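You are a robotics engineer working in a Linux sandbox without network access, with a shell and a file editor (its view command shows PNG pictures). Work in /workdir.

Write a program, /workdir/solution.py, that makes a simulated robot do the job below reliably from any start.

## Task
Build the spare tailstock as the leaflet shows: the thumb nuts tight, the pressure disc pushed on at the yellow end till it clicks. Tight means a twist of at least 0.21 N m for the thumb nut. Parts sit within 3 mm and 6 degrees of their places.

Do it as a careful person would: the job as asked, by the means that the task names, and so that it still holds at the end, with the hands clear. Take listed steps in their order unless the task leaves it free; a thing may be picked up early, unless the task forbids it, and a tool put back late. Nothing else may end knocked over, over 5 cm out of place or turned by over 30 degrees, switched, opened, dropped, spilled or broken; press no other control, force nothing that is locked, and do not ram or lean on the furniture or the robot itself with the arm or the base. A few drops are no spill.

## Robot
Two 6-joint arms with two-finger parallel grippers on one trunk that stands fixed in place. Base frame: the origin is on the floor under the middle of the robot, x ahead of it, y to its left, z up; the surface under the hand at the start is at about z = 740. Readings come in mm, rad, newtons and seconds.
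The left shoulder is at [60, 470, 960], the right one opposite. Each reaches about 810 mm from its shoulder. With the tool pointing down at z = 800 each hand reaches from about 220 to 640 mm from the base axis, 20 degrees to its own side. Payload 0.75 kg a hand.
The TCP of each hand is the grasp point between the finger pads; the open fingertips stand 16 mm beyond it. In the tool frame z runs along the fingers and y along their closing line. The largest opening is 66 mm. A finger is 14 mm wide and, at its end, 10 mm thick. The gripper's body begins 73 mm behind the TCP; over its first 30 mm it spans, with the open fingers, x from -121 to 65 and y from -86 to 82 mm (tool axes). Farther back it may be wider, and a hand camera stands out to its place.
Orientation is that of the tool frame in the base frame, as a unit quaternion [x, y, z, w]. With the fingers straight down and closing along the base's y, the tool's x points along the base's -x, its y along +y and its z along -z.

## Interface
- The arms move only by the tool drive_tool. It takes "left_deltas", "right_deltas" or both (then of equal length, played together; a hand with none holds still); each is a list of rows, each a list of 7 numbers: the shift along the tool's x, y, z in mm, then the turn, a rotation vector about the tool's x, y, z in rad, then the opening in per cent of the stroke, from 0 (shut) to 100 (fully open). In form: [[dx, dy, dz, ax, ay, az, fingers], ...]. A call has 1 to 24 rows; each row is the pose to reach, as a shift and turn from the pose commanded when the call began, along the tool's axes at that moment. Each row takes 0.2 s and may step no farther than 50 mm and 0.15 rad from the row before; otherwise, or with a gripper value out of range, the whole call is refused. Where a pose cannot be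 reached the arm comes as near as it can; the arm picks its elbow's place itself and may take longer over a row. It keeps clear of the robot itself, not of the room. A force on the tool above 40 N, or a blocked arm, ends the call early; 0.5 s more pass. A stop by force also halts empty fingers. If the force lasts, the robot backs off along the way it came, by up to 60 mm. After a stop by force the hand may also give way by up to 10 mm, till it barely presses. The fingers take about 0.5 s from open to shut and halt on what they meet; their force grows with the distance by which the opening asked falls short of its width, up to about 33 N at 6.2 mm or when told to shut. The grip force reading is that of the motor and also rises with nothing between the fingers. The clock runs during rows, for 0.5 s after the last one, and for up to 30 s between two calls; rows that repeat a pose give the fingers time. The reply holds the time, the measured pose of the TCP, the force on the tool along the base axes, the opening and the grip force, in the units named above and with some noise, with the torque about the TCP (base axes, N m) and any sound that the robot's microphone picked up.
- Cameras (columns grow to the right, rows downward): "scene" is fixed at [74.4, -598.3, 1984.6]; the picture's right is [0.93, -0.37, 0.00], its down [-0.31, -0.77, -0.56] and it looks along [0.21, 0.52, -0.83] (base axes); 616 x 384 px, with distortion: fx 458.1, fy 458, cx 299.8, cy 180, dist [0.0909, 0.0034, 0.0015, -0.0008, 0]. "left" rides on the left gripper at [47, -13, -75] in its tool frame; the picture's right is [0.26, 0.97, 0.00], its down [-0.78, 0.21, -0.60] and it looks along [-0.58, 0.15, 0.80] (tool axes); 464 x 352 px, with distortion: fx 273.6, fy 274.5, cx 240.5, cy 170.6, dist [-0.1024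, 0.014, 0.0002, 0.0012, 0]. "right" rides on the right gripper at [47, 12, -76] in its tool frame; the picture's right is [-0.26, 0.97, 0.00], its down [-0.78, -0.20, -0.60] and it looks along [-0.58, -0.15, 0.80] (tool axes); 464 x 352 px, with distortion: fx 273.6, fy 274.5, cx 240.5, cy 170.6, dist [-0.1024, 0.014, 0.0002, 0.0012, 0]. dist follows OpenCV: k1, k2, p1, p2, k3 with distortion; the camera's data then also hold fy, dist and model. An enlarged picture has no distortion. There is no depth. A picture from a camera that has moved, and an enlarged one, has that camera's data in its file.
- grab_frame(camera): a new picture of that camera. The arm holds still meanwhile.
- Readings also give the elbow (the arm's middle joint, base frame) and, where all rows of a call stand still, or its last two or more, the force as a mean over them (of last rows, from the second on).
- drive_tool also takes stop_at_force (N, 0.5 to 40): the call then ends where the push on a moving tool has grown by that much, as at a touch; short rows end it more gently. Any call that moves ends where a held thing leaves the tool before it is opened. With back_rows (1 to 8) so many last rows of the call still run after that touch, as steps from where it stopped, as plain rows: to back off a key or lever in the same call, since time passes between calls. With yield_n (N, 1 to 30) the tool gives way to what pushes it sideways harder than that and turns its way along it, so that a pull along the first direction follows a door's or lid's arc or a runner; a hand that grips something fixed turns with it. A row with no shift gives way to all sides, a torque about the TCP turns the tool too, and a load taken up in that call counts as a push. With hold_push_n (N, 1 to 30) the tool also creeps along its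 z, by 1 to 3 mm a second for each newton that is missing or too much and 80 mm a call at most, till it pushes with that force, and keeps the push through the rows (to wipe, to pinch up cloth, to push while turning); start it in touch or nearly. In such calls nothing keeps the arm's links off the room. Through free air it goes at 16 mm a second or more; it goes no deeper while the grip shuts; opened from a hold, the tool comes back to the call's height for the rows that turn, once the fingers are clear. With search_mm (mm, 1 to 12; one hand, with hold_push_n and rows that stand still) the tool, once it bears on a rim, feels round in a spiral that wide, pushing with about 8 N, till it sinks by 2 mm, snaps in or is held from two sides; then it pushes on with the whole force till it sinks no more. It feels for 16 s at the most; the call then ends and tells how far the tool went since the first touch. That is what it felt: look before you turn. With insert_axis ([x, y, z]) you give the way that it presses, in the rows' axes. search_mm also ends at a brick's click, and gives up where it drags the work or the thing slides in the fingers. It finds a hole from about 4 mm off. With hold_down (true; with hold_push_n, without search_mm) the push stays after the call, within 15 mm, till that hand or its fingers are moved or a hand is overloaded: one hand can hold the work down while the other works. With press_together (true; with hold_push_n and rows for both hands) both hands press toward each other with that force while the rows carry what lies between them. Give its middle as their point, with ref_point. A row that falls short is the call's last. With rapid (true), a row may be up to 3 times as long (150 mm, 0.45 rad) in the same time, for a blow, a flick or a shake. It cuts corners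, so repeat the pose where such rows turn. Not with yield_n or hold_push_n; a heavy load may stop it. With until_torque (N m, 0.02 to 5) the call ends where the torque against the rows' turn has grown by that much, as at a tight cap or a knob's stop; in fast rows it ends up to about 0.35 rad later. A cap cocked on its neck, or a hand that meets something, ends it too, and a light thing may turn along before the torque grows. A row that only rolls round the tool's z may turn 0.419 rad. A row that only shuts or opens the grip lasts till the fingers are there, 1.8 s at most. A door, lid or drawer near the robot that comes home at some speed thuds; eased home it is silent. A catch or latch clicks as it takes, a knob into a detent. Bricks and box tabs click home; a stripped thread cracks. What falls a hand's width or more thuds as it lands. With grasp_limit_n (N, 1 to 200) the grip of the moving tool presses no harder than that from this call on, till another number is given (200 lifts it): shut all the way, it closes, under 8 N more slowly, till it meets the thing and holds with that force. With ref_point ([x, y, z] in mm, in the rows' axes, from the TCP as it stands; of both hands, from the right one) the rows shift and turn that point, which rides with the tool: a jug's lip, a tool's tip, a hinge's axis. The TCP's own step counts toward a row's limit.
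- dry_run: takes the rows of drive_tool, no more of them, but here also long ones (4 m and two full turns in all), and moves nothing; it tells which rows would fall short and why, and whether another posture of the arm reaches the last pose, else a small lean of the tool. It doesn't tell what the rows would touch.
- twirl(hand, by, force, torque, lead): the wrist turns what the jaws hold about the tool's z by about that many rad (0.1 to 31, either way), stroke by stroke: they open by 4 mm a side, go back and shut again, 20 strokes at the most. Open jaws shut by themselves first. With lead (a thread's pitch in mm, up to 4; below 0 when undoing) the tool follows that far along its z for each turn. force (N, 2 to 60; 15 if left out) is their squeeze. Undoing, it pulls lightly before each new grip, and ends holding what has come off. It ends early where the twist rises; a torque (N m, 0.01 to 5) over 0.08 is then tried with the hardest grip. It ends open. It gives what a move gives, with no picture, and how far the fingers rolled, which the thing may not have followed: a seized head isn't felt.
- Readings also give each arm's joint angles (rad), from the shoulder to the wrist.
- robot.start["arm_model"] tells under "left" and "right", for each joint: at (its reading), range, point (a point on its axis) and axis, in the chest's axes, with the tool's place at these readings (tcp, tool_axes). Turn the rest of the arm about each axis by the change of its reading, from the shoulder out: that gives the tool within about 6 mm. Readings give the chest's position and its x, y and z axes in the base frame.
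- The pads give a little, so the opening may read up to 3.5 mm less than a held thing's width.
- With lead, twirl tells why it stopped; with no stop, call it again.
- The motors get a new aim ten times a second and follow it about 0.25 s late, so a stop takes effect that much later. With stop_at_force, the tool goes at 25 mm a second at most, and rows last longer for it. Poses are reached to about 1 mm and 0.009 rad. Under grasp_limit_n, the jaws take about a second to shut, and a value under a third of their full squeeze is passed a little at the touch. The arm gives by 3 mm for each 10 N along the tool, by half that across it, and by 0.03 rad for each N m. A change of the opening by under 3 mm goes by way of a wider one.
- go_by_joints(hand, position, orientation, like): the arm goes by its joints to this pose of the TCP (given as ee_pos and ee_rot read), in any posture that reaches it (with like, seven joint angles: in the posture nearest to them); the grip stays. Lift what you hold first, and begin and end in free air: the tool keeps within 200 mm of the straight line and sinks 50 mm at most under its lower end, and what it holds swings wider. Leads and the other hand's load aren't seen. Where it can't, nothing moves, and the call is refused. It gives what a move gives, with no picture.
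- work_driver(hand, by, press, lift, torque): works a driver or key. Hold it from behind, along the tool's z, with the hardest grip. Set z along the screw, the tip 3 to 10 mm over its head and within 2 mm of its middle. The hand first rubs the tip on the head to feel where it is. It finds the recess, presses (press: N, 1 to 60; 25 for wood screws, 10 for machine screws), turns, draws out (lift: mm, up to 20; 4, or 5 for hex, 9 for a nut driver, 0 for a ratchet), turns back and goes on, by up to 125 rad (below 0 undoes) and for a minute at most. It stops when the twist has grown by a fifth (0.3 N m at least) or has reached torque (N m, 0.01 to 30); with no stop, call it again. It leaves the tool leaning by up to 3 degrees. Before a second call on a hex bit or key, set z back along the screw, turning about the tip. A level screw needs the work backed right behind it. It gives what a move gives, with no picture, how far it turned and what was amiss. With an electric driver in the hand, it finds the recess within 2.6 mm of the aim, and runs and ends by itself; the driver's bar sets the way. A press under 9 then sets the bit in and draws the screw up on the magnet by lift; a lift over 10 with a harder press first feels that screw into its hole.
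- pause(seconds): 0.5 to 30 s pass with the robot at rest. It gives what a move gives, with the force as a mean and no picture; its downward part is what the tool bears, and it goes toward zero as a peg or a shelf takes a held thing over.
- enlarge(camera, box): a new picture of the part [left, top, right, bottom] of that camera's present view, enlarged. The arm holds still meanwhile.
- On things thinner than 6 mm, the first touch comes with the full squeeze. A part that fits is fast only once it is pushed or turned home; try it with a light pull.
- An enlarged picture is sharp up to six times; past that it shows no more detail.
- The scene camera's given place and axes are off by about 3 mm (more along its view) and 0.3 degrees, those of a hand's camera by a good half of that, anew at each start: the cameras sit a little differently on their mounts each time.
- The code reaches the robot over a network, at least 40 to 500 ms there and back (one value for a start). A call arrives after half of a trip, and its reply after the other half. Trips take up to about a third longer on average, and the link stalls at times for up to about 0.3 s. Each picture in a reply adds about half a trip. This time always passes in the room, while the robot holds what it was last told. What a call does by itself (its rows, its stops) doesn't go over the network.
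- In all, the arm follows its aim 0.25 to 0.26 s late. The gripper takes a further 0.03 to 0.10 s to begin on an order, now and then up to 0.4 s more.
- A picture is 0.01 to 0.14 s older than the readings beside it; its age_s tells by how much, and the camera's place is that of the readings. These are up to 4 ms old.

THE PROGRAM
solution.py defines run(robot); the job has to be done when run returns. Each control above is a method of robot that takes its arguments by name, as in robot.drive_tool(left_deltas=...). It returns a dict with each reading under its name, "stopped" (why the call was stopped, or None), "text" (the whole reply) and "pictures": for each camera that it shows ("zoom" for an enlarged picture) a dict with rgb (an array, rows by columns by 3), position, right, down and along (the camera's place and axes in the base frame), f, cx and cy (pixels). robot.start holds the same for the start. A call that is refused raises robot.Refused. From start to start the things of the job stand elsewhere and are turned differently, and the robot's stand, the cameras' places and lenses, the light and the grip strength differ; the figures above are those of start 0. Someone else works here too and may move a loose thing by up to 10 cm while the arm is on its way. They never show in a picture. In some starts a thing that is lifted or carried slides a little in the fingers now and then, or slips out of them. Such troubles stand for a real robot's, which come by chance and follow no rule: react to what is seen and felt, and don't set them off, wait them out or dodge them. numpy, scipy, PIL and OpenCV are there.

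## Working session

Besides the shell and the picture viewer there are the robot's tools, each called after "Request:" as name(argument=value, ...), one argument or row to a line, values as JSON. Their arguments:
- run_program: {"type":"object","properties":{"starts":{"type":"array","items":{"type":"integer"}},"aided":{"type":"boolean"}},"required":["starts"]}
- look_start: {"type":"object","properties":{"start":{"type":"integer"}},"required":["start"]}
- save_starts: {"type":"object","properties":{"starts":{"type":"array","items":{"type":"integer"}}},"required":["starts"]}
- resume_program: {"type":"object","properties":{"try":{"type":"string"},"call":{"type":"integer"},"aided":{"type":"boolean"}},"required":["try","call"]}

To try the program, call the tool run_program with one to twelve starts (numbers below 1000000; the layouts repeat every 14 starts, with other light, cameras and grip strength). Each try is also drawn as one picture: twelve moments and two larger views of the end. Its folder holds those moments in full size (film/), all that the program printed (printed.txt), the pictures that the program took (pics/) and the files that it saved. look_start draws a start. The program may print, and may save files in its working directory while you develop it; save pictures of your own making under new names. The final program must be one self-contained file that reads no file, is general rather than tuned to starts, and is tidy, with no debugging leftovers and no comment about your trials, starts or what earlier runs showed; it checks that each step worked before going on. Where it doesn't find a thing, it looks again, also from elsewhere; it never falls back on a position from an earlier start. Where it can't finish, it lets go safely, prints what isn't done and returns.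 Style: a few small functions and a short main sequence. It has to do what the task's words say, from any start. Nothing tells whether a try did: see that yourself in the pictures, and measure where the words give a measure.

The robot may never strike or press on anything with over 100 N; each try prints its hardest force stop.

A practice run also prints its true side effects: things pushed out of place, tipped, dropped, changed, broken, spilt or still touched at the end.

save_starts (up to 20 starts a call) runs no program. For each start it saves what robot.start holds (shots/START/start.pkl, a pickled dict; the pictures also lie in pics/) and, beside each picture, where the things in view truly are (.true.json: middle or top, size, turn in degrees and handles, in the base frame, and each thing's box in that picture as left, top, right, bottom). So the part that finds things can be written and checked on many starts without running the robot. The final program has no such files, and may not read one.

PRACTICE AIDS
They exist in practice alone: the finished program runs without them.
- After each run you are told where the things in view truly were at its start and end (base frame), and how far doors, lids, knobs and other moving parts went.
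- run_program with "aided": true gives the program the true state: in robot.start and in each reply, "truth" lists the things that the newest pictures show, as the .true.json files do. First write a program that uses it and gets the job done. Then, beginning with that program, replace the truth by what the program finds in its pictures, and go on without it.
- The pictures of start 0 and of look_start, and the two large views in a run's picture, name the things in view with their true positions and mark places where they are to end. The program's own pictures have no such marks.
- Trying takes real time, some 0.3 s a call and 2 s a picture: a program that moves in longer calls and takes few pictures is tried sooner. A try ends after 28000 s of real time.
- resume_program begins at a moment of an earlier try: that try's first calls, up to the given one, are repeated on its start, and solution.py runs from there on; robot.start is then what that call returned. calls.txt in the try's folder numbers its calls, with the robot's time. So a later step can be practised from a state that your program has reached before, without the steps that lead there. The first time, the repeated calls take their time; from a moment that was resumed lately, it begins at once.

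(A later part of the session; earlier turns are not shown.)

```bash
cd /workdir; cat src/f_find.py src/g_plan.py
```

```text
# ------------------------------------------------------------------ finding things

NEAR, FAR = (180, -590), (730, 680)
LEAFLET = Solid(painted(UNSURE, box((215, 520), (-340, 340), (0, 1))))
PLATE_FACE = Solid(painted(STEEL, box((-74, 74), (-82, 94), (PLATE_TOP - 1, PLATE_TOP))))


def from_above(pictures, camera, low, high):
    """The pictures of one camera, joined into a view straight down with one pixel to a millimetre of bench."""
    frame = frame_of(pictures[0])
    x, y, z = frame[:3, 3]
    joined = dict(position=[x, y, z], right=-Y, down=-X, along=-Z, f=z - TABLE, cx=high[1] - y, cy=high[0] - x)
    aim, size = inv(frame) @ frame_of(joined), (int(high[1] - low[1]), int(high[0] - low[0]))
    total, weight = np.zeros((size[1], size[0], 3), np.float32) + 0.001 * camera.colour, 0.001
    for picture in pictures:
        warp = lens_of(joined) @ aim[:3, :3].T @ np.linalg.inv(lens_of(picture))
        inner = np.pad(np.ones(np.subtract(picture['rgb'].shape[:2], 4), np.uint8), 2)
        share = cv2.warpPerspective(cv2.distanceTransform(inner, cv2.DIST_L1, 3), warp, size)[..., None] ** 2
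        rgb = np.float32(picture['rgb'] / exposure(picture['rgb'], camera.colour))
        total, weight = total + share * cv2.warpPerspective(rgb, warp, size, flags=cv2.INTER_CUBIC), weight + share
    top = View(dict(joined, rgb=total / weight), camera, aim)
    top.shown = weight[..., 0] > 0.01
    return top


def silhouette(canvas, solid, pixels, paints=range(8)):
    """Draw a solid, or its pieces of some paints, on the canvas, given the pixels of its vertices."""
    for piece, paint in zip(np.split(pixels, solid.splits), solid.paints):
        if paint in paints and abs(piece).max() < 8000:
            cv2.fillConvexPoly(canvas, cv2.convexHull(np.int32(piece * 8)), 1, shift=3)
    return canvas


def covered(view, solids, paints=range(8)):
    """The pixels that show these placed solids, with a margin."""
    canvas = np.zeros(view.light.shape, np.float32)
    for solid, placed in solids:
        silhouette(canvas, solid, view.pixels(apply(placed, solid.vertices)), paints)
    return cv2.dilate(canvas, np.ones((5, 5)))


def evidence_for(bench, view, kind):
    """How much each pixel looks like the kind, leaving out the floor and the things already known.

    Far behind the plate it counts less, as the leaflet's drawings look like parts. On the plate, steel shows by its edges.
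    """
    steel = np.max([ramp(view.cool, 0.08, 0.16), ramp(view.light, 0.15, 0.3), 0.5 * ramp(view.light, -0.1, -0.4)], 0)
    evidence = np.max([steel if paint == STEEL else view.tints[..., paint] for paint in kind.colours], 0)
    plates = [(PLATE, plate.pose) for plate in bench.known(PLATE)]
    evidence *= 1 - 0.65 * covered(view, [(LEAFLET, pose(T[:3, 3])) for _, T in plates])
    if STEEL not in kind.colours:
        return evidence * (1 - covered(view, bench.solids(), [*kind.colours, UNSURE]))
    parts = covered(view, [(solid, placed) for solid, placed in bench.solids() if solid not in FIXTURES])
    evidence *= (1 - covered(view, plates)) * (1 - parts)
    if kind in bench.upset:
        bare = covered(view, [(PLATE_FACE, bench.plate.pose)]) * view.shown > parts + covered(view, plates, [SHINY])
        busy = ramp(norm(view.field(0)[0][..., 8:]), 0.2, 0.3) * cv2.erode(np.float32(bare), np.ones((5, 5)))
        evidence += cv2.morphologyEx(busy, cv2.MORPH_CLOSE, np.ones((13, 13)))
    edge = view.pixels(np.array([bench.front - 25 * (view.camera is not bench.camera), 0, TABLE]))
    evidence[max(int(edge[1]), 0):] = 0
    return evidence


def blobs(kind, evidence, count):
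    """The middles of the likeliest blobs of the kind's size."""
    smooth = cv2.blur(cv2.blur(evidence, (kind.girth,) * 2), (int(kind.radius),) * 2)
    smooth -= cv2.blur(evidence, (int(4 * kind.radius),) * 2)
    for _ in range(count):
        _, strength, _, seed = cv2.minMaxLoc(smooth)
        if strength > 0.06:
            yield seed
        cv2.circle(smooth, seed, int(1.2 * kind.radius), 0, -1)


def matcher(view, kind, evidence):
    """A function that tells how well the kind's silhouette suits the evidence, and the pose nearby where it does best."""
    shrink = 1 + kind.girth // 14 + (kind.radius > 50)
    small = cv2.resize(evidence, None, None, 1 / shrink, 1 / shrink, cv2.INTER_AREA)
    back, reach = inv(view.frame), int((0.4 * kind.radius + 6) / shrink)

    def match(placed):
        pixels = (project(view.lens, apply(back @ placed, kind.vertices)).clip(-300, 1500) + 0.5) / shrink - 0.5
        corner = np.int32(pixels.min(0)) - 2
        size = np.int32(pixels.max(0)) + 4 - corner
        mask = silhouette(np.zeros(size[::-1], np.float32), kind, pixels - corner)
        around = cv2.warpAffine(small, np.c_[np.eye(2), reach - corner], (size + 2 * reach).tolist())
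        _, score, _, at = cv2.minMaxLoc(cv2.matchTemplate(around, mask, cv2.TM_CCOEFF))
        scale = shrink * apply(back @ placed, kind.centre)[2] / view.lens[0, 0]
        return score / mask.var() / mask.size, shifted(placed, scale * np.array([reach - at[1], reach - at[0], 0]))

    return match


def settled(fixtures, kind, placed):
    """The same pose, at the height of the bench or of the fixture that it is over."""
    middle, lift = apply(placed, kind.centre), 0
    for fixture, back in fixtures:
        if kind not in FIXTURES and (abs(apply(back, middle)[:2]) < fixture.vertices.max(0)[:2]).all():
            lift = PLATE_TOP if fixture is PLATE else 18 if kind is SPINDLE else 9
    return shifted(placed, Z * (TABLE + lift - kind.bottom(placed)))


def level_guesses(fixtures, view, kind, seed, match):
    """The poses on a level surface that suit a blob best, with their scores."""
    found = []
    for lie, span in kind.lies:
        spot = on_level(view.frame, view.lens, [seed], apply(lie, kind.centre)[2])[0] * [1, 1, 0]
        headings = np.arange(0, max(span - 1e-3, 1e-3), HALF / (6 + 2 * int(kind.radius / 12)))
        tries = [match(settled(fixtures, kind, pose(spot, Z * heading) @ lie)) for heading in headings]
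        found += [(score, settled(fixtures, kind, placed)) for i, (score, placed) in enumerate(tries)
                  if score >= max(tries[i - 1][0], tries[(i + 1) % len(tries)][0])]
    least = max(0.2, max(score for score, _ in found) * (0.5 if kind is NUT else 0.75))
    return [(score, placed, False) for score, placed in found if score > least]


def cells(points):
    return tuple(np.moveaxis(np.int32((points[..., :2] + [0, 700]) / 2).clip(0, [399, 699]), -1, 0))


def terrain(cloud):
    """The height of the bench and of all that stands on it, without thin pins."""
    ground = np.full((400, 700), TABLE)
    np.maximum.at(ground, cells(cloud), cloud[:, 2])
    return cv2.erode(cv2.dilate(ground, np.ones((5, 5))), np.ones((9, 9)))


def odd_guesses(ground, view, kind, seed, match):
    """The poses at any tilt, resting on whatever is there, that suit a blob best, with their scores."""
    eye = view.frame[:3, 3]
    heights = np.linspace(TABLE, min(TABLE + 110, (TABLE + eye[2]) / 2), 45)[:, None]

    def tried(placed, turn):
        middle = apply(placed, kind.centre)
        placed = pose(turn=turn) @ shifted(placed, -middle)
        middles = eye + (middle - eye) * (heights - eye[2]) / (middle[2] - eye[2])
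        points = middles[:, None] + apply(placed, kind.samples)
        free = np.r_[False, (points[:, :, 2] > ground[cells(points)] - 2).all(1)[:-1], True]
        return match(shifted(placed, middles[RANDOM.choice(np.flatnonzero(free[1:] > free[:-1]))]))

    start = pose(on_level(view.frame, view.lens, [seed], TABLE)[0] - kind.centre)
    tries = [tried(start, turn) for turn in Rotation.from_quat(RANDOM.normal(size=(400, 4))).as_rotvec()]
    for best in sorted(tries, key=lambda entry: -entry[0])[:14]:
        for stir in np.geomspace(0.3, 0.08, 24):
            best = max(best, tried(best[1], stir * RANDOM.normal(size=3)), key=lambda entry: entry[0])
        if best[0] > 0.25:
            yield *best, True


def guesses(bench, fixtures, view, kind):
    """Poses at which a missing thing may be, as (score, pose, whether it lies oddly); a fallen one may lie anyhow."""
    evidence = evidence_for(bench, view, kind)
    match, seeds = matcher(view, kind, evidence), list(blobs(kind, evidence, 2 * len(bench.missing(kind)) + 2))
    for (fixture, back), turn in product(fixtures, (0, HALF)):
        if fixture is STAND and kind in ON_STAND:
            yield 0.45, inv(back) @ turned(Z, turn) @ pose(ON_STAND[kind], ON_SIDE), False
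    for seed in seeds:
        yield from level_guesses(fixtures, view, kind, seed, match)
    if kind in bench.upset:
        ground, seat = terrain(bench.cloud()), next(seat for seat in SEATS if not seat.thing)
        for seed in seeds[:3]:
            yield from odd_guesses(ground, view, kind, seed, match)
        for out in (0, *seat.entries) if seat.kind is kind else ():
            placed = bench.plate.pose @ shifted(seat.pose, out * seat.way)
            yield match(placed)[0] + 0.3, placed, True


def confirmed(bench, view, thing):
    """Measure a find in a hand's view; one that may have fallen has to stand up to an enlarged picture too."""
    thing.loosen(loose(5, 0.1) if thing.odd else flat(20, 0.2, 0))
    bench.fit(view, thing, enough=0, search=False)
    return thing.kind not in bench.upset or bench.measure(view.camera.look(thing), thing, flat(0.5, 0.02))


def find(bench, top, kind, view=None, hints=()):
    """Look for the missing things of a kind in a view from above; a finer view of the same moment may judge."""
    missing = bench.missing(kind)
    view, others, ranked, found, refuted = view or top, bench.solids(), [], [], 0
    fixtures = [(thing.kind, inv(thing.pose)) for thing in bench.known(*FIXTURES)]
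    for score, placed, odd in [*hints, *guesses(bench, fixtures, top, kind)] if missing else []:
        trial = fit(view, missing[0].put(placed, loose(4, 0.15) if odd else flat(5, 0.15, 0.5)), others, enough=2)
        missing[0].local, middle = None, apply(trial.pose, kind.centre)
        doubt = sum(norm(spot - middle) < 30 for spot in bench.decoys) / 6 + (middle[0] < bench.front - 20) + odd / 10
        ranked.append((trial.share + score / 2 - doubt, trial.pose, middle, odd))
    for merit, placed, middle, odd in sorted(ranked, key=lambda entry: -entry[0]):
        taken = any(norm(thing.centre - middle) < 15 if thing.parent
                    else norm(top.pixels(thing.centre) - top.pixels(middle)) < 25 for thing in bench.known(kind))
        if missing and merit > (0.68 if kind in FIXTURES else 0.8) and not taken and refuted < 6:
            thing, resting = missing[0], settled(fixtures, kind, placed)
            thing.put(placed if odd or placed[2, 3] > resting[2, 3] + 6 else resting, flat(7, 0.03, 0.3)).odd = odd
            if view is top or confirmed(bench, view, thing):
                found.append(missing.pop(0))
            else:
                thing.local, refuted = None, refuted + 1
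    return found


def front_edge(top):
    """The x at which the bench ends toward the robot, or drops out of sight."""
    shown = top.shown[-120:]
    floor = (shown & (top.light[-120:] > -0.2)).sum(1) < 0.15 * shown.sum(1)
    return NEAR[0] + 120 - int(np.r_[floor, True].argmax())


def survey(bench):
    """With the arms aside, look for all missing things with the fixed camera."""
    for arm in bench.arms:
        arm.park()
    tiles = [box((x - 145, x + 145), (y - 170, y + 170), [TABLE]) for x in (325, 585) for y in (-420, -110, 200, 510)]
    top = from_above([bench.camera.picture(tile) for tile in tiles], bench.camera, NEAR, FAR)
    bench.front = front_edge(top)
    for kind in KINDS:
        find(bench, top, kind)


# ------------------------------------------------------------------ choosing grips

NEVER, RELAY, BRINK = 1e3, 2.0, 75


@lru_cache
def grips(kind):
    """The ways to hold a kind: the tool's poses in its frame, with widths and costs."""
    found = []
    for (point, depth, closing, width, cost), pitch in product(kind.holds, np.arange(0, FULL, HALF / 36)):
        T = pose(point) @ turned(np.cross(closing, Y), HALF / 2) @ turned(Y, pitch) @ pose(-depth * Z)
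        if hand(width + 3, True).clearance(apply(inv(T), kind.cloud)).min() > 0.5:
            found.append(SimpleNamespace(pose=T, pad=depth * Z, width=width, cost=cost))
    return found


def askew(arm, tools, grip):
    """Tool poses, rolled a little about the pads where they are out of reach, and by how much.

    A part that is gripped so turns with the pads as they close.
    """
    outward = np.sum(unit(tools[:, :3, 3] - arm.shoulder) * tools[:, :3, 1], 1)
    excess = np.maximum(solve(arm.shoulder, tools)[1] - FULL_REACH + 12, 0)
    rolls = np.clip(-excess * outward / (WRIST * outward ** 2 + 5), -0.22, 0.22)
    turns = np.tile(np.eye(4), (len(rolls), 1, 1))
    turns[:, :3, :3] = Rotation.from_rotvec(rolls[:, None] * X).as_matrix()
    return tools @ (pose(grip.pad) @ turns @ pose(-grip.pad)), abs(rolls)


def strain(arm, tools, width=STROKE, mass=0):
    """How awkward each of these tool poses is for the arm, going by its joints, the bench and the leaflet."""
    costs, fair = np.full(tools.shape[:-2], NEVER), tools[..., 2, 2] < -0.35
    tools = tools[fair]
    q, reach = solve(arm.shoulder, tools)
    beyond = np.c_[LIMITS[0] - q + arm.error, q - arm.error - LIMITS[1], abs(q[:, 3]) - 1.9].max(1)
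    x, height = (tools[:, row, :3] @ hand(width, True).corners.T + tools[:, row, 3:] for row in (0, 2))
    height -= TABLE
    behind = (x - 0.35 * height).max(1) - np.maximum(590, tools[:, 0, 3] + 20)
    cost = 3 * (1 + tools[:, 2, 2]) + (np.maximum(reach - 550, 0) / 45) ** 2 + np.maximum(behind, 0) / 20
    cost += 2 * np.maximum(beyond + 0.2, 0) + 0.1 * np.maximum(20 - height[:, hand(width, True).corners[:, 2] < -30].min(1), 0)
    cost += (np.maximum(burden(q, mass) - EASY_BURDEN + 30, 0) / 45) ** 2
    costs[fair] = np.where((reach > FULL_REACH - 2) | (beyond > 0) | (height.min(1) < 1.5), NEVER, cost)
    return costs


def gap(cloud, tool, width):
    """The least distance from the hand at this pose to other things, less a margin round the palm."""
    near = apply(inv(tool), cloud)
    spans = np.where(near[:, 2:] < -48, [145, 105, 220], [45, 45 + width / 2, 48])
    near = np.vstack([near[(abs(near) < spans).all(1)], 99 * Z])
    return (hand(width, True).clearance(near) - 8 * ramp(near[:, 2], -25, -65)).min()


def backed(tool, distance):
    """A tool pose, drawn back between upward and along the fingers, so that they pass a part between them."""
    return tool @ pose(distance * unit(unit(tool[2, :3] * [1, 0, 1]) - Z))


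def relay_poses(cloud, kind, front):
    """Poses in which a part can be set down for a while, at roomy places that suit both arms."""
    free = np.ones((800, 1400), np.uint8)
    free[tuple((cloud[:, :2] + [0, 700]).clip(0, [799, 1399]).astype(int).T)] = 0
    room = cv2.distanceTransform(cv2.erode(free, np.ones((9, 9))), cv2.DIST_L2, 3)
    room[:front + 15] = 0
    spots = box(np.arange(260, 561, 10), np.arange(-330, 331, 10), [0])
    for lie, span in kind.rests:
        for heading in np.arange(0, span + 0.01, HALF / 6):
            footprint = apply(turned(Z, heading) @ lie, kind.cloud[::len(kind.cloud) // 80]) + 700 * Y
            least = room[tuple(np.int32(spots[:, None] + footprint)[..., :2].T)].min(0)
            merit = np.minimum(least, 36) - (abs(spots[:, 1]) + spots[:, 0]) / 8 - NEVER * (least < 8)
            merit += np.minimum(spots[:, 0] - front, BRINK) / 3
            for _ in range(5 if span else 8):
                if merit.max() > -NEVER / 2:
                    yield pose(spots[merit.argmax()], Z * heading) @ lie
                    merit[norm(spots - spots[merit.argmax()]) < 80] = -NEVER


def cheapest_route(costs, crowding):
    """The cheapest legs from station 0 to station 1; costs go by station, holder and symmetry.

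    The crowding, which is slow to work out, is added only to the entries that are about to be used.
    """
    checked = costs >= NEVER

    def choose(ends):
        while True:
            holder = costs[ends].min(2).sum(0).argmin()
            entries = [(end, holder, costs[end, holder].argmin()) for end in ends]
            if all(checked[entry] for entry in entries):
                return holder
            for entry in entries:
                costs[entry] += 0 if checked[entry] else crowding(*entry)
                checked[entry] = True

    while True:
        best, before = costs.min(2), checked.sum()
        total, ahead = dijkstra([(row + best).min(1) + RELAY for row in best], indices=1, return_predecessors=True)
        legs, here = [], 0
        while here != 1:
            legs.append((here, ahead[here], choose([here, ahead[here]])))
            here = ahead[here]
        if total[0] > NEVER or checked.sum() == before:
            return total[0], legs


def plan(bench, thing, seat, relays, odd_grips):
    """The first leg of the easiest way to bring a part to its seat, directly or by setting it down in between."""
    kind, cloud = thing.kind, bench.cloud(but=thing)
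    spare = relay_poses(cloud, kind, bench.front) if relays else []
    stations = np.array([thing.pose, bench.plate.pose @ seat.pose, *spare])
    poses, tree = stations[:, None] @ kind.symmetries, KDTree(cloud)
    holders = [(arm, grip) for arm, grip in product(bench.arms, grips(kind)) if odd_grips or grip.cost < 3]
    entry = pose(seat.way * (seat.entries[0] + 5)) @ poses[1]

    def effort(arm, grip, tools):
        return strain(arm, tools, grip.width + 10, MASS[kind]) + grip.cost / 2

    costs = np.stack([effort(arm, grip, poses @ grip.pose) for arm, grip in holders], 1)
    costs[2:] += np.maximum(bench.front + BRINK - stations[2:, 0, 3], 0)[:, None, None] / 30
    picks = [askew(arm, poses[0] @ grip.pose, grip) for arm, grip in holders]
    for h, ((arm, grip), (tools, rolls)) in enumerate(zip(holders, picks)):
        costs[0, h] = effort(arm, grip, tools) + 13 * rolls
        costs[0, h] += 0.6 if arm.parked else 0.15 * norm((tools - arm.pose)[:, :3, :3], (1, 2))
        costs[0, h] += sum(3 * (norm((tools - T)[:, :3] / [1, 1, 1, 50], (1, 2)) < 0.8) for T in bench.mishaps)
        costs[1, h] = np.maximum(costs[1, h], effort(arm, grip, entry @ grip.pose))
        costs[1, h] += (np.maximum(solve(arm.shoulder, entry @ grip.pose)[1] - 570, 0) / 15) ** 2
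        if kind is NUT:
            costs[1, h] += 120 * (1 + (entry @ grip.pose)[:, 2, 2]) + 0.1 * abs(arm.joints(entry @ grip.pose)[:, 5] + 2)

    def crowding(station, holder, symmetry):
        grip = holders[holder][1]
        tool = poses[station, symmetry] @ grip.pose if station else picks[holder][0][symmetry]
        width = min(grip.width + (6 if station else 10), STROKE)
        near = cloud[tree.query_ball_point(apply(tool, -95 * Z), 150)]
        room = min(gap(near, backed(tool, out), width) for out in (0, 20, 40, 60))
        return NEVER if room < -2 else (max(8 - room, 0) / 6) ** 3

    total, legs = cheapest_route(costs, crowding)
    _, stop, holder = legs[0]
    start, end = costs[0, holder].argmin(), costs[stop, holder].argmin()
    return SimpleNamespace(cost=total, thing=thing, arm=holders[holder][0], grip=holders[holder][1], legs=len(legs),
                           pick=inv(thing.pose) @ picks[holder][0][start], start=kind.symmetries[start],
                           end=kind.symmetries[end] @ inv(kind.symmetries[start]),
                           origin=thing.pose, relay=stations[stop] if stop != 1 else None)


def best_move(bench, seat):
    """The easiest next move toward filling a seat; detours and odd grips are thought of only where they may pay."""
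    for relays, odd_grips, good in ((False, False, 2 * RELAY + 1.7), (True, False, 14), (True, True, np.inf)):
        moves = [plan(bench, thing, seat, relays, odd_grips) for thing in bench.lying(seat.kind)]
        move = min(moves, key=lambda move: move.cost)
        if move.cost < good:
            return move


def heave(bench, arm):
    """A path of the joints that spares the shoulder: the elbow lifts the load and the wrist swings it inward."""
    cloud, kind, local = bench.cloud(but=arm.held), arm.held.kind, inv(arm.pose) @ arm.held.pose
    waist, lean, bend, roll, _, spin = arm.q
    ends = RANDOM.uniform([waist - 0.3, lean, KINK + 0.18, -0.8, 1, roll + spin - 0.9],
                          [waist + 0.3, lean, max(bend - 0.2, KINK + 0.2), 0.8, 2.1, roll + spin + 0.9], (3000, 6))
    costs = np.maximum(burden(ends, arm.mass), EASY_BURDEN) / 15 + norm(ends - arm.q)
    shares = np.linspace(0, 1, 21)[1:, None] ** [2, 1, 0.8, 2, 2, 2]

    def roomy(q):
        tool = link_frames(arm.shoulder, q + arm.error)[-1]
        near = apply(inv(tool @ local), cloud[norm(cloud - tool[:3, 3]) < kind.radius + 50])
        return (min(kind.bottom(tool @ local) - TABLE, kind.clearance(np.vstack([near, 999 * Z])).min()) > 10
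                and gap(cloud, tool, round(arm.width)) > 6)

    paths = [arm.q + (end - arm.q) * shares for end in ends.clip(*LIMITS)[costs.argsort()[:900]]]
    return next((path for path in paths if all(map(roomy, path[:3:-2]))), paths[0][:6])
```

```bash
cd /workdir; cat src/h_job.py; cat dev_tail.py; cat e8.py
```

```text
# ------------------------------------------------------------------ looking with the hands

MIDDLE = np.array([420, 50, TABLE])


def look(arm, thing=None):
    arm.view = arm.camera.look(thing)
    return arm.view


def viewpoint(arm, target, heading=0.0, distance=170):
    """The easiest tool pose with this heading from which the hand's camera has a good view of the target."""
    x, y, _ = target - arm.shoulder
    tools = np.array([arm.raised(pose(target, Z * np.arctan2(y, x)) @ turned(Y, -lean) @ turned(Z, heading) @ DOWN
                                 @ pose((60, -15 * arm.sign, -distance))) for lean in np.arange(0, 1, 0.1)])
    return tools[strain(arm, tools).argmin()]


def calibrate(bench, arm):
    """Learn the errors of the arm's joints and camera from a few looks at its fingers and at the plate."""
    good = 0
    for heading in (0, 0.9, -0.9, 0.4, -0.4, 0):
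        arm.travel(viewpoint(arm, bench.plate.centre, heading))
        view = look(arm)
        bench.fit(view, arm)
        good += bench.fit(view, bench.plate).share > 0.45
        if good == 3:
            return
    raise Trouble(f"the {arm.side} hand's camera does not find the plate")


def inspect(bench, arm, thing):
    """Find a part anew from close by: it may have been moved, or lie otherwise than it seemed from afar."""
    picture, middle, hints = arm.camera.picture(), thing.centre[:2], []
    for other in bench.lying(thing.kind):
        if norm(other.centre[:2] - middle) < 42:
            hints.append((0.6, other.pose, other.odd))
            other.local = None
    view = View(picture, arm.camera)
    found = find(bench, from_above([picture], arm.camera, middle - 160, middle + 160), thing.kind, view, hints)
    for other in bench.known():
        if other not in found and not other.parent and norm(other.centre[:2] - middle) < 70 + other.kind.radius:
            bench.fit(view, other)
    return found


def search(bench, kinds, near, heading=0.0):
    """Look for missing things with the hands' cameras, from a place outward, and last with the fixed camera."""
    spots = box((330, 540), range(-440, 551, 198), [TABLE])
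    for spot in [near, *sorted(spots, key=lambda spot: norm(spot - near))]:
        if not bench.missing(*kinds):
            return
        arm = bench.nearer_arm(spot)
        arm.opening = 100
        arm.travel(viewpoint(arm, spot, heading, 250))
        picture = arm.camera.picture()
        view, top = View(picture, arm.camera), from_above([picture], arm.camera, spot[:2] - 190, spot[:2] + 190)
        for thing in bench.known():
            if not thing.parent and norm(thing.centre - spot) < 150 + thing.kind.radius:
                bench.fit(view, thing)
        for kind in kinds:
            find(bench, top, kind, view)
    if bench.missing(*kinds):
        survey(bench)


# ------------------------------------------------------------------ picking up

def approach(bench, seat):
    """Bring a hand over the handiest part for a seat, and make sure how that part lies."""
    seen, last, spot, bench.decoys = [], np.eye(4), bench.plate.centre, []
    for _ in range(20):
        for heading in (0.8, -0.8, 0):
            if not bench.lying(seat.kind):
                bench.upset.add(seat.kind)
                search(bench, [seat.kind], spot, heading)
                seen = []
        if not bench.lying(seat.kind):
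            break
        move = best_move(bench, seat)
        arm, spot, hover = move.arm, move.thing.centre, backed(move.thing.pose @ move.pick, 58)
        hover = shifted(hover, min(0.4 * seat.kind.radius, 25) * hover[:3, 0] * [1, 1, 0])
        off = twist(inv(last) @ hover)
        if move.cost > NEVER and move.thing in seen:
            bench.decoys.append(spot)
            move.thing.local = None
            continue
        if move.cost > NEVER:
            arm = bench.nearer_arm(spot)
            hover = viewpoint(arm, spot)
        elif move.thing in seen and not arm.parked and norm(off[:3]) < 25 and norm(off[3:]) < 0.4:
            return move
        arm.opening = min(100 * (move.grip.width + 22) / STROKE, 100)
        arm.travel(hover)
        seen, last = inspect(bench, arm, move.thing), hover
        if not seen:
            bench.decoys.append(spot)
            search(bench, [seat.kind], spot)
    raise Trouble('found no part for it that can be picked up')


def grasp(bench, move):
    """Close the fingers on the part; tells whether they hold it."""
    arm, thing, grip = move.arm, move.thing, move.grip
    arm.opening = min(100 * (grip.width + 11) / STROKE, 100)
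    arm.line(backed(thing.pose @ move.pick, 24))
    if not bench.measure(look(arm, thing), thing, flat(0.8, 0.015)):
        bench.measure(arm.view, thing, loose(0.6, 0.03))
        return False
    move.origin, tool = thing.pose, thing.pose @ move.pick
    arm.settle(backed(tool, 14), unit((tool - backed(tool, 14))[:3, 3]), 1.8)
    if norm(arm.centre - backed(tool, 14)[:3, 3]) > 7:
        return False
    arm.line(tool, step=6, learn=False)
    arm.grip(0)
    if not -4.5 < arm.width - grip.width < 2.5:
        release(arm, grip.width)
        return False
    off = twist(pose(-grip.pad) @ inv(arm.pose) @ thing.pose @ move.start @ grip.pose @ pose(grip.pad))
    local = pose(grip.pad) @ untwist(off * [1, 0, 1, 0, 1, 0]) @ pose(-grip.pad) @ inv(grip.pose) @ inv(move.start)
    arm.held = thing.put(local, [0.5, 0.25, 0.5, 0.008, 0.01, 0.008], arm)
    return True


def lift(bench, arm):
    if burden(arm.q, arm.mass) > EASY_BURDEN + 30:
        arm.follow(heave(bench, arm), learn=False)
    else:
        arm.line(shifted(arm.pose, 30 * Z), step=8)


def release(arm, width):
    """Open the fingers and draw back."""
    arm.held = None
    arm.grip(width + 8)
    arm.line(backed(arm.pose, 45), step=12)


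def still_held(bench, arm):
    """Measure in the last view how the part sits in the hand, since it may slide."""
    return bench.measure(arm.view, arm.held, np.array([1, 0.03, 1, 0.001, 0.03, 0.001]))


# ------------------------------------------------------------------ putting in place

TWIST = 0.33


def seat_pose(bench, seat):
    """Where a part belongs, given how the parts that it has to suit sit on the plate."""
    errors = [seat_error(bench, below, below.thing) for below in seat.on]
    x, y, _, _, _, yaw = np.mean(errors, 0) * [0.6, 0.9, 0, 0, 0, 0.9] if errors else np.zeros(6)
    place = seat.pose[:3, 3]
    return bench.plate.pose @ pose(place + [x, y, 0], Z * yaw * (len(errors) == 1)) @ pose(-place) @ seat.pose


def seat_error(bench, seat, thing):
    """How far a part is shifted and turned from its seat, in the plate's axes."""
    T = inv(bench.plate.pose) @ thing.pose @ thing.kind.symmetries
    nearest = T[np.sum(T[:, :3, :3] * seat.pose[:3, :3], (1, 2)).argmax()]
    return np.r_[(nearest - seat.pose)[:3, 3], twist(nearest @ inv(seat.pose))[3:]]


def in_seat(bench, seat, thing, within):
    error = seat_error(bench, seat, thing)
    return error[:3] @ seat.way < within and norm(np.cross(error[:3], seat.way)) < seat.play and norm(error[3:]) < 0.25


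def sight(bench, arm, seat):
    """Look from the hand and measure the plate, the parts that a seat depends on and the hand's load."""
    found = bench.measure(look(arm), bench.plate, np.full(6, 0.0007), arm)
    for below in seat.on:
        bench.fit(arm.view, below.thing)
    return (not arm.held or still_held(bench, arm)) and found


def mount(bench, move, seat):
    """Carry the held part to its seat and slide it on; tells whether it got there."""
    arm, thing, way = move.arm, move.thing, bench.plate.pose[:3, :3] @ seat.way

    def tool(out):
        return shifted(seat_pose(bench, seat) @ move.end, way * out) @ inv(thing.pose) @ arm.pose

    def short():
        return (thing.pose - seat_pose(bench, seat))[:3, 3] @ way

    def passes(entry):
        for radius in (0, *seat.sweeps):
            if radius:
                arm.sweep(tool(entry - 6), way, radius)
            arm.line(tool(entry - 6), step=4 if entry > 3 else 7, learn=False)
            if short() < max(entry - 2.5, seat.home):
                return True
        return False

    arm.clicked = False
    for attempt in range(3):
        if attempt == 0 or arm.adrift:
            arm.travel(tool(seat.entries[0] + 35))
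            sight(bench, arm, seat)
        arm.line(tool(seat.entries[0] + 14 + 6 * attempt), step=6)
        if sight(bench, arm, seat) or attempt == 2:
            arm.settle(tool(seat.entries[0] + 4), -way, 1.0)
            if all(map(passes, (*seat.entries, seat.home))):
                sight(bench, arm, seat)
                if in_seat(bench, seat, thing, seat.home):
                    return True
            for _ in range(3):
                if arm.line(shifted(arm.pose, way * (seat.entries[0] + 10 - short())), step=6, learn=False):
                    break
    return False


def set_down(bench, move, place):
    """Stand the held part on the bench, for another grip or the other hand."""
    arm, thing = move.arm, move.thing

    def tool(out):
        return shifted(place, Z * out) @ inv(thing.pose) @ arm.pose

    arm.travel(tool(20))
    look(arm, thing)
    still_held(bench, arm)
    arm.line(tool(8), step=6)
    arm.line(tool(-2), step=3, learn=False)
    thing.put(shifted(place, (thing.pose - place)[:3, 3] * [1, 1, 0]), flat(2, 0.03))
    release(arm, move.grip.width)


def deliver(bench, move, seat):
    """Take the held part where the move says, unless it is on its seat already; tells whether it is there."""
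    if in_seat(bench, seat, move.thing, seat.home):
        return True
    lift(bench, move.arm)
    if move.relay is None and mount(bench, move, seat):
        return True
    set_down(bench, move, move.origin if move.relay is None else move.relay @ move.end)
    return False


def let_sit(bench, arm):
    """From now on the part in the hand belongs to the tailstock."""
    arm.held.put(inv(bench.plate.pose) @ arm.held.pose, loose(0.5, 0.01), bench.plate)
    arm.held = None


def leave(bench, move, seat):
    """Let go of a mounted part; tells whether it sits in its place."""
    let_sit(bench, move.arm)
    release(move.arm, move.grip.width)
    sight(bench, move.arm, seat)
    return bench.measure(move.arm.view, move.thing, loose(0.5, 0.01)) and in_seat(bench, seat, move.thing, 2.5)


def wind(arm):
    """Roll on in short steps, as far as the wrist goes; tells whether the twist rose to that of a tight nut."""
    for _ in range(30):
        if arm.q[5] > 2.5 or not arm.roll(0.2, 0.11) or arm.width < 22:
            break
        if arm.torque > TWIST:
            arm.roll(max(TWIST + 0.1 - arm.torque, 0), 0.11)
            return True
    return False


def tighten(bench, move, seat):
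    """Turn a nut down its stud, stroke by stroke and slowly at the end; tells whether it took the twist."""
    arm, nut, tight = move.arm, move.thing, False
    back = arm.pose @ turned(Z, -2.4 - arm.q[5])
    let_sit(bench, arm)
    for _ in range(16):
        height = seat_error(bench, seat, nut)[2]
        if height > 2.2:
            arm.roll(2.6 - arm.q[5], 0.4, until_torque=TWIST)
        tight, empty = wind(arm) and height < 4, arm.width < 22
        if tight:
            break
        arm.grip(move.grip.width + 8)
        if arm.adrift:
            arm.regain_command()
        arm.roll(-2.4 - arm.q[5], 0.4)
        sight(bench, arm, seat)
        if not bench.measure(arm.view, nut, np.array([0.1, 0.1, 1.5, 0.001, 0.001, 0])) and empty:
            break
        tool = shifted(back, apply(nut.pose, 23.5 * Z) - apply(back, 8 * Z))
        arm.line(shifted(tool, 7 * Z))
        arm.settle(tool, -Z, 1.5)
        arm.grip(0)
    release(arm, move.grip.width)
    return tight


def press(bench, move, seat):
    """Push the disc along the spindle till it clicks, with a new grip if it jams; tells whether it clicked."""
    arm, way = move.arm, bench.plate.pose[:3, :3] @ seat.way
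    move.pick = move.start @ move.grip.pose
    for attempt in range(4):
        if attempt and not grasp(bench, move):
            continue
        home = shifted(arm.pose, way * ((seat_pose(bench, seat) - move.thing.pose)[:3, 3] @ way))
        for depth in (3, 6, 9, 12, 15):
            if arm.clicked or not arm.line(shifted(home, -depth * way), step=2, learn=False):
                break
        leave(bench, move, seat)
        if arm.clicked or not in_seat(bench, seat, move.thing, seat.entries[0]):
            break
        arm.regain_command()
    return arm.clicked


def fill(bench, seat):
    """Bring a part to a seat and make it fast."""
    fasten = tighten if seat in NUTS else press if seat is END else leave
    for _ in range(16):
        move = approach(bench, seat)
        try:
            if not grasp(bench, move):
                bench.mishaps.append(move.origin @ move.pick)
            elif deliver(bench, move, seat):
                if fasten(bench, move, seat):
                    seat.thing = move.thing
                    return
                move.thing.put(move.thing.pose, loose(2, 0.03)).odd = True
                bench.upset.add(seat.kind)
        except Slipped:
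            bench.upset.add(seat.kind)
            move.arm.held = move.thing.local = move.thing.parent = None
            search(bench, [seat.kind], move.arm.centre * [1, 1, 0] + TABLE * Z)
        except bench.robot.Refused:
            if move.arm.held:
                set_down(bench, move, move.origin)
    raise Trouble('it does not go into its place')


def prepare(bench):
    survey(bench)
    search(bench, [PLATE], MIDDLE)
    if bench.missing(PLATE):
        raise Trouble('the plate was not found')
    for arm in bench.arms[::-1]:
        calibrate(bench, arm)
    search(bench, KINDS, MIDDLE)


def run(robot):
    bench = Bench(robot)
    try:
        prepare(bench)
        for seat in SEATS:
            fill(bench, seat)
    except (Trouble, robot.Refused) as trouble:
        print(f'Stopped: {trouble}. Not done:', ', '.join(seat.name for seat in SEATS if not seat.thing))
    for arm in bench.arms:
        if not arm.parked:
            arm.park()


# ================================================================== DEVELOPMENT ONLY
import pickle as _pickle, io as _io, zlib as _zlib, base64 as _b64, time as _time, os as _os, traceback as _tb
np.set_printoptions(precision=2, suppress=True, linewidth=200)
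DEV = SimpleNamespace(calls=0, clock=0, bench=None, pic=0, truth=None, t0=_time.time(), view=None)
_print = print


def print(*a):
    line = f'[{DEV.calls} {DEV.clock:.0f}s] ' + ' '.join(str(x) for x in a)
    with open('log.txt', 'a') as f:
        f.write(line + '\n')
    if 'Not done' in line or 'real time' in line:
        _print(line)


class Spy:
    def __init__(self, robot):
        self.robot, self.start, self.Refused = robot, robot.start, robot.Refused

    def __getattr__(self, name):
        def call(**kw):
            try:
                r = getattr(self.robot, name)(**kw)
            except self.Refused as e:
                print('REFUSED', name, str(e)[:300])
                raise
            DEV.calls += 1
            DEV.clock = r.get('clock', DEV.clock)
            if r.get('truth'):
                DEV.truth = r['truth']
            if r.get('stopped'):
                print('STOPPED', name, r['stopped'])
            extra = [l for l in r.get('text', '').split('\n') if l and not l.startswith(('stops so far', 'stopped', 'left_', 'right_', 'clock', 'chest', 'left joints allow', 'right joints allow'))]
            if extra and name != 'enlarge':
                print('TEXT', name, extra)
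            if 'left_joint angles' in r:
                DEV.last = {k: v for k, v in r.items() if k not in ('pictures', 'truth')}
            return r
        return call


def _ids():
    d = {id(k): ('kind', i) for i, k in enumerate(KINDS)}
    return d


def dump_state(bench):
    ids = _ids()

    class P(_pickle.Pickler):
        def persistent_id(self, o):
            if o is bench.robot:
                return ('robot', 0)
            if id(o) in ids:
                return ids[id(o)]
            if isinstance(o, (Bench, Body, Arm, Belief)):
                pass
            if isinstance(o, type) and o.__name__ in ('Bench', 'Body', 'Arm', 'Belief', 'Camera'):
                return ('class', o.__name__)
            if isinstance(o, View):
                return ('none', 0)
            if isinstance(o, np.ndarray) and o.ndim == 3 and o.dtype == np.uint8:
                return ('none', 0)
    f = _io.BytesIO()
    P(f).dump((bench, [s.thing for s in SEATS], DEV.calls))
    return _zlib.compress(f.getvalue(), 1)


def load_state(data, robot):
    class U(_pickle.Unpickler):
        def persistent_load(self, p):
            return {'robot': lambda: robot, 'kind': lambda: KINDS[p[1]], 'class': lambda: globals()[p[1]], 'none': lambda: None}[p[0]]()
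    bench, things, DEV.calls = U(_io.BytesIO(_zlib.decompress(data))).load()
    for s, t in zip(SEATS, things):
        s.thing = t
    return bench


def save(name, data):
    with open(name, 'wb') as f:
        f.write(data)


def overlay(view, solids, scale=1.5):
    im = cv2.resize(np.uint8(view.rgb.clip(0, 255)), None, fx=scale, fy=scale, interpolation=cv2.INTER_CUBIC)
    for i, (s, T) in enumerate(solids):
        if s in (UPPER_ARM, FOREARM):
            continue
        try:
            e = view.edges(s, T, solids[:i] + solids[i + 1:], T[:3, 3], step=4)
        except Exception:
            continue
        for p in e.pixel:
            u, v = ((p + .5) * scale).astype(int)
            im[v:v + 2, u:u + 2] = (255, 0, 0)
    return im


def flush_overlay():
    if DEV.view is not None:
        view, n = DEV.view
        DEV.view = None
        cv2.imwrite(f'o{n:04d}.jpg', overlay(view, DEV.bench.solids())[..., ::-1])


_bench_fit, _picture, _send, _fill, _take, _survey, _inspect = Bench.fit, Camera.picture, Arm.play, fill, grasp, survey, inspect


def _fit(self, view, body, **options):
    before = body.pose
    seen = inv(view.frame) @ before
    r = _bench_fit(self, view, body, **options)
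    now = inv(view.frame) @ body.pose
    name = body.side if isinstance(body, Arm) else body.kind.name
    print(f'    fit {name}{"*" if body is not None and any(a.held is body for a in self.arms) else ""} {r.share:.2f}/{r.seen:.0f} moved',
          view.frame[:3, :3] @ (now - seen)[:3, 3], round(np.degrees(norm(twist(now @ inv(seen))[3:])), 1))
    DEV.view = (view, DEV.calls)
    return r


def _pic(self, points=None):
    flush_overlay()
    p = _picture(self, points)
    if self.name != 'scene':
        save(f's{DEV.calls:04d}.state', dump_state(DEV.bench))
        save(f'p{DEV.calls:04d}.pkl', _pickle.dumps((self.name, {k: v for k, v in p.items()}, DEV.truth)))
    return p


def _snd(self, commands, **options):
    flush_overlay()
    q0 = self.pose
    try:
        if self.held and DEV.fuse is not None:
            if DEV.fuse < len(commands):
                k, DEV.fuse = DEV.fuse, None
                cut = max(k - 18, 0)
                if cut:
                    _send(self, commands[:cut], **options)
                rows = (list(commands[cut:k + 3]) + [commands[min(k + 2, len(commands) - 1)]] * 2)
                deltas = [[*twist(inv(self.command) @ T).tolist(), self.opening if i < k - cut else min(100, (self.width + 14) / .661)] for i, T in enumerate(rows)]
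                print('INJECT', self.held.kind.name, 'near', apply(commands[k] @ inv(self.pose), self.held.centre).round())
                self.read(self.robot.drive_tool(**{f'{self.side}_deltas': deltas}))
                self.lose_command()
                raise Slipped
            DEV.fuse -= len(commands)
        return _send(self, commands, **options)
    except Slipped:
        print('SLIPPED', self.held.kind.name, 'from', q0[:3, 3].round(), 'at', self.centre.round(), 'w', self.width, 'rows', len(commands))
        self.robot.pause(seconds=2)
        r = self.robot.grab_frame(camera=self.side)
        cv2.imwrite(f'slip{DEV.calls}.png', r['pictures'][self.side]['rgb'][..., ::-1])
        print('  truth', [(t['name'], t['centre'], t.get('yaw'), t.get('tilt')) for t in self.robot.grab_frame(camera='scene').get('truth') or [] if self.held.kind.name.replace('shell', 'half') in t['name'] and 'centre' in t])
        raise


_regain = Arm.regain_command


def _reg(self):
    flush_overlay()
    _regain(self)


Arm.regain_command = _reg


def fill(bench, seat):
    if seat.thing:
        return
    save(f'c{DEV.calls:04d}.state', dump_state(bench))
    DEV.seat = seat
    print('=====', SEATS.index(seat), seat.name, 'real', round(_time.time() - DEV.t0), 'errors', *[np.degrees(a.error).round(1) for a in bench.arms])
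    if SEATS.index(seat) >= STOP_AT:
        raise Trouble('dev stop')
    return _fill(bench, seat)


def grasp(bench, move):
    T = move.thing.pose @ move.pick
    print('take', move.thing.kind.name, move.arm.side, 'at', move.thing.centre.round(), 'tool z', T[:3, 2], 'cost %.1f' % move.cost, 'legs', move.legs, 'w', move.grip.width, 'relay', None if move.relay is None else move.relay[:3, 3].round())
    r = _take(bench, move)
    print('  taken', r, 'width', move.arm.width, 'of', move.grip.width)
    DEV.fuse = int(DICE.integers(7, 32)) if r and DICE.random() < INJECT.get(move.thing.kind.name, 0) and DEV.drops.count(DEV.seat) < 2 else None
    if DEV.fuse:
        DEV.drops.append(DEV.seat)
    return r


def survey(bench):
    _survey(bench)
    print('survey', ' '.join('%s%s%s' % (t.kind.name[:3], t.centre[:2].round().astype(int), {1: '', -1: 'F', 0: 'S'}[round(t.pose[2, 2])]) for t in bench.known() if not t.parent),
          'missing', [t.kind.name for t in bench.things if t.local is None])


def inspect(bench, arm, thing):
    was = thing.centre
    found = _inspect(bench, arm, thing)
    print('inspect', thing.kind.name, arm.side, was.round(), '->', [(t.centre.round(1), round(float(t.pose[2, 2]), 1)) for t in found])
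    return found


def tell(w, bench, move, seat):
    arm = move.arm
    print('  ' + w, seat_error(bench, seat, move.thing) * [1, 1, 1, 57, 57, 57], 'tool', (inv(bench.plate.pose) @ arm.pose)[:3, 3] - seat.pose[:3, 3], 'q6 %.2f' % arm.q[5], 'w', arm.width, 'F', arm.reply[arm.side + '_wrist_force'], arm.reply[arm.side + '_moment'])


_mount, _sweep, _heave = mount, Arm.sweep, heave


def mount(bench, move, seat):
    r = _mount(bench, move, seat)
    tell(f'mounted {r}', bench, move, seat)
    return r


def _told(f):
    def g(bench, move, seat):
        r = f(bench, move, seat)
        tell(f'SEATED {f.__name__} {r}', bench, move, seat)
        return r
    return g


leave, tighten, press = _told(leave), _told(tighten), _told(press)


def heave(bench, arm):
    path = _heave(bench, arm)
    print('  heave', round(burden(arm.q, arm.mass)), '->', round(burden(path[-1], arm.mass)), len(path))
    return path


def _swp(self, T, way, radius):
    print('  sweep', radius, 'short', ((self.pose - T)[:3, 3]).round(1))
    _sweep(self, T, way, radius)


Arm.sweep = _swp
_roll = Arm.roll


def _rol(self, angle, step, **options):
    q = self.q[5]
    r = _roll(self, angle, step, **options)
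    if angle > 0:
        nut = min(DEV.bench.known(NUT), key=lambda t: norm(t.centre - self.centre))
        p = inv(DEV.bench.plate.pose)
        print('    roll %.2f->%.2f' % (q, self.q[5]), step, r, 'nut z %.1f' % ((p @ nut.pose)[2, 3] - 72), 'tool', apply(p @ self.pose, 8 * Z) - apply(p @ nut.pose, 23.5 * Z), 'w', self.width, 'tq %.2f' % self.torque) if angle > 0.3 else DEV.steps.append('%.2f:%.2f(%.1f,%.1f)' % (self.q[5], self.torque, self.width, norm((apply(self.pose, 8 * Z) - apply(nut.pose, 23.5 * Z))[:2])))
    else:
        print('    back tq %.2f' % self.torque)
    return r


Arm.roll = _rol
_wind, _search = wind, search
DEV.steps, DEV.seat = [], None


def wind(arm):
    DEV.steps = []
    r = _wind(arm)
    if r and PROBE and DEV.seat is NUTS[3]:
        DEV.steps.append('PROBE')
        nut = min(DEV.bench.known(NUT), key=lambda t: norm(t.centre - arm.centre))
        for _ in range(8):
            if arm.q[5] > 2.75 or not arm.roll(0.1, 0.11) or arm.torque > 0.75 or norm((apply(arm.pose, 8 * Z) - apply(nut.pose, 23.5 * Z))[:2]) > 3.5:
                break
    if DEV.steps:
        print('    wind', r, ' '.join(DEV.steps))
    return r


def search(bench, kinds, near, heading=0.0):
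    before = bench.missing(*kinds)
    _search(bench, kinds, near, heading)
    if before:
        print('search', near.round(), [(t.kind.name, None if t.local is None else (t.centre.round(), round(float(t.pose[2, 2]), 1))) for t in before])


PROBE = False
INJECT, DICE, DEV.fuse, DEV.drops = {}, np.random.default_rng(), None, []
_confirmed = confirmed


def confirmed(bench, view, thing):
    was = thing.centre
    r = _confirmed(bench, view, thing)
    if thing.kind in bench.upset:
        near = [np.round(t['centre']) for t in DEV.truth or [] if thing.kind.name.replace('shell', 'half') in t['name'] and 'centre' in t and norm(t['centre'] - was) < 40]
        print('  confirm', r, thing.kind.name, 'odd' * thing.odd, was.round(), thing.centre.round(), thing.pose[2, :3], 'true', near)
    return r


_follow = Arm.follow


def _fol(self, path, learn=True, **options):
    q0, p0, learnt, cmd0 = self.q.copy(), self.pose, self.learnt.copy(), self.command
    r = _follow(self, path, learn, **options)
    goal = link_frames(self.shoulder, path[-1] + self.error)[-1]
    print('      move', self.side[0], len(path), 'by', (goal - p0)[:3, 3].round(1), 'miss', (self.pose - goal)[:3, 3].round(1), 'dq', np.int32(1e3 * (path[-1] - q0)),
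          'mq', (1e3 * (self.q - path[-1])).round().astype(int), 'shift', self.learnt[:3].round(1), 'F', self.reply[f'{self.side}_wrist_force'], 'R', int(solve(self.shoulder, goal)[1]))
    with open('moves.pkl', 'ab') as f:
        _pickle.dump(dict(call=DEV.calls, side=self.side, q0=q0, path=np.array(path), q=self.q.copy(), learnt=learnt, learn=learn, cmd0=cmd0, cmd=self.command, adrift=self.adrift,
                          held=self.held.kind.name if self.held else None, force=self.reply[f'{self.side}_wrist_force']), f)
    return r


Arm.follow = _fol
Bench.fit, Camera.picture, Arm.play = _fit, _pic, _snd
_run, _prepare, _Bench = run, prepare, Bench.__init__


def _init(self, robot):
    DEV.bench = self
    if RESUME:
        old = load_state(_b64.b64decode(RESUME), robot)
        self.__dict__.update(old.__dict__)
        for arm in self.arms:
            arm.bench = self
    else:
        _Bench(self, robot)


def prepare(bench):
    if not RESUME:
        _prepare(bench)


def run(robot):
    Bench.__init__ = _init
    if RESUME:
        load_state(_b64.b64decode(RESUME), None)
    try:
        EXPERIMENT(Spy(robot)) if EXPERIMENT else _run(Spy(robot))
    except Exception:
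        _print(_tb.format_exc())
    flush_overlay()
    try:
        r = robot.grab_frame(camera='scene')
        cv2.imwrite('end_scene.png', r['pictures']['scene']['rgb'][..., ::-1])
        if r.get('truth'):
            save('truth_end.pkl', _pickle.dumps(r['truth']))
        if DEV.bench.plate.local is None:
            return
        p = DEV.bench.camera.picture(apply(DEV.bench.plate.pose, box((-100, 100), (-130, 110), (0, 100))))
        cv2.imwrite('end.png', p['rgb'][..., ::-1])
    except Exception:
        _print(_tb.format_exc())
    save(f'c{DEV.calls:04d}_end.state', dump_state(DEV.bench))
    print('real time', round(_time.time() - DEV.t0))


EXPERIMENT = None


INJECT = dict(block=.55, shell=.45, cap=.55, nut=.45, spindle=.4, disc=.4)
```

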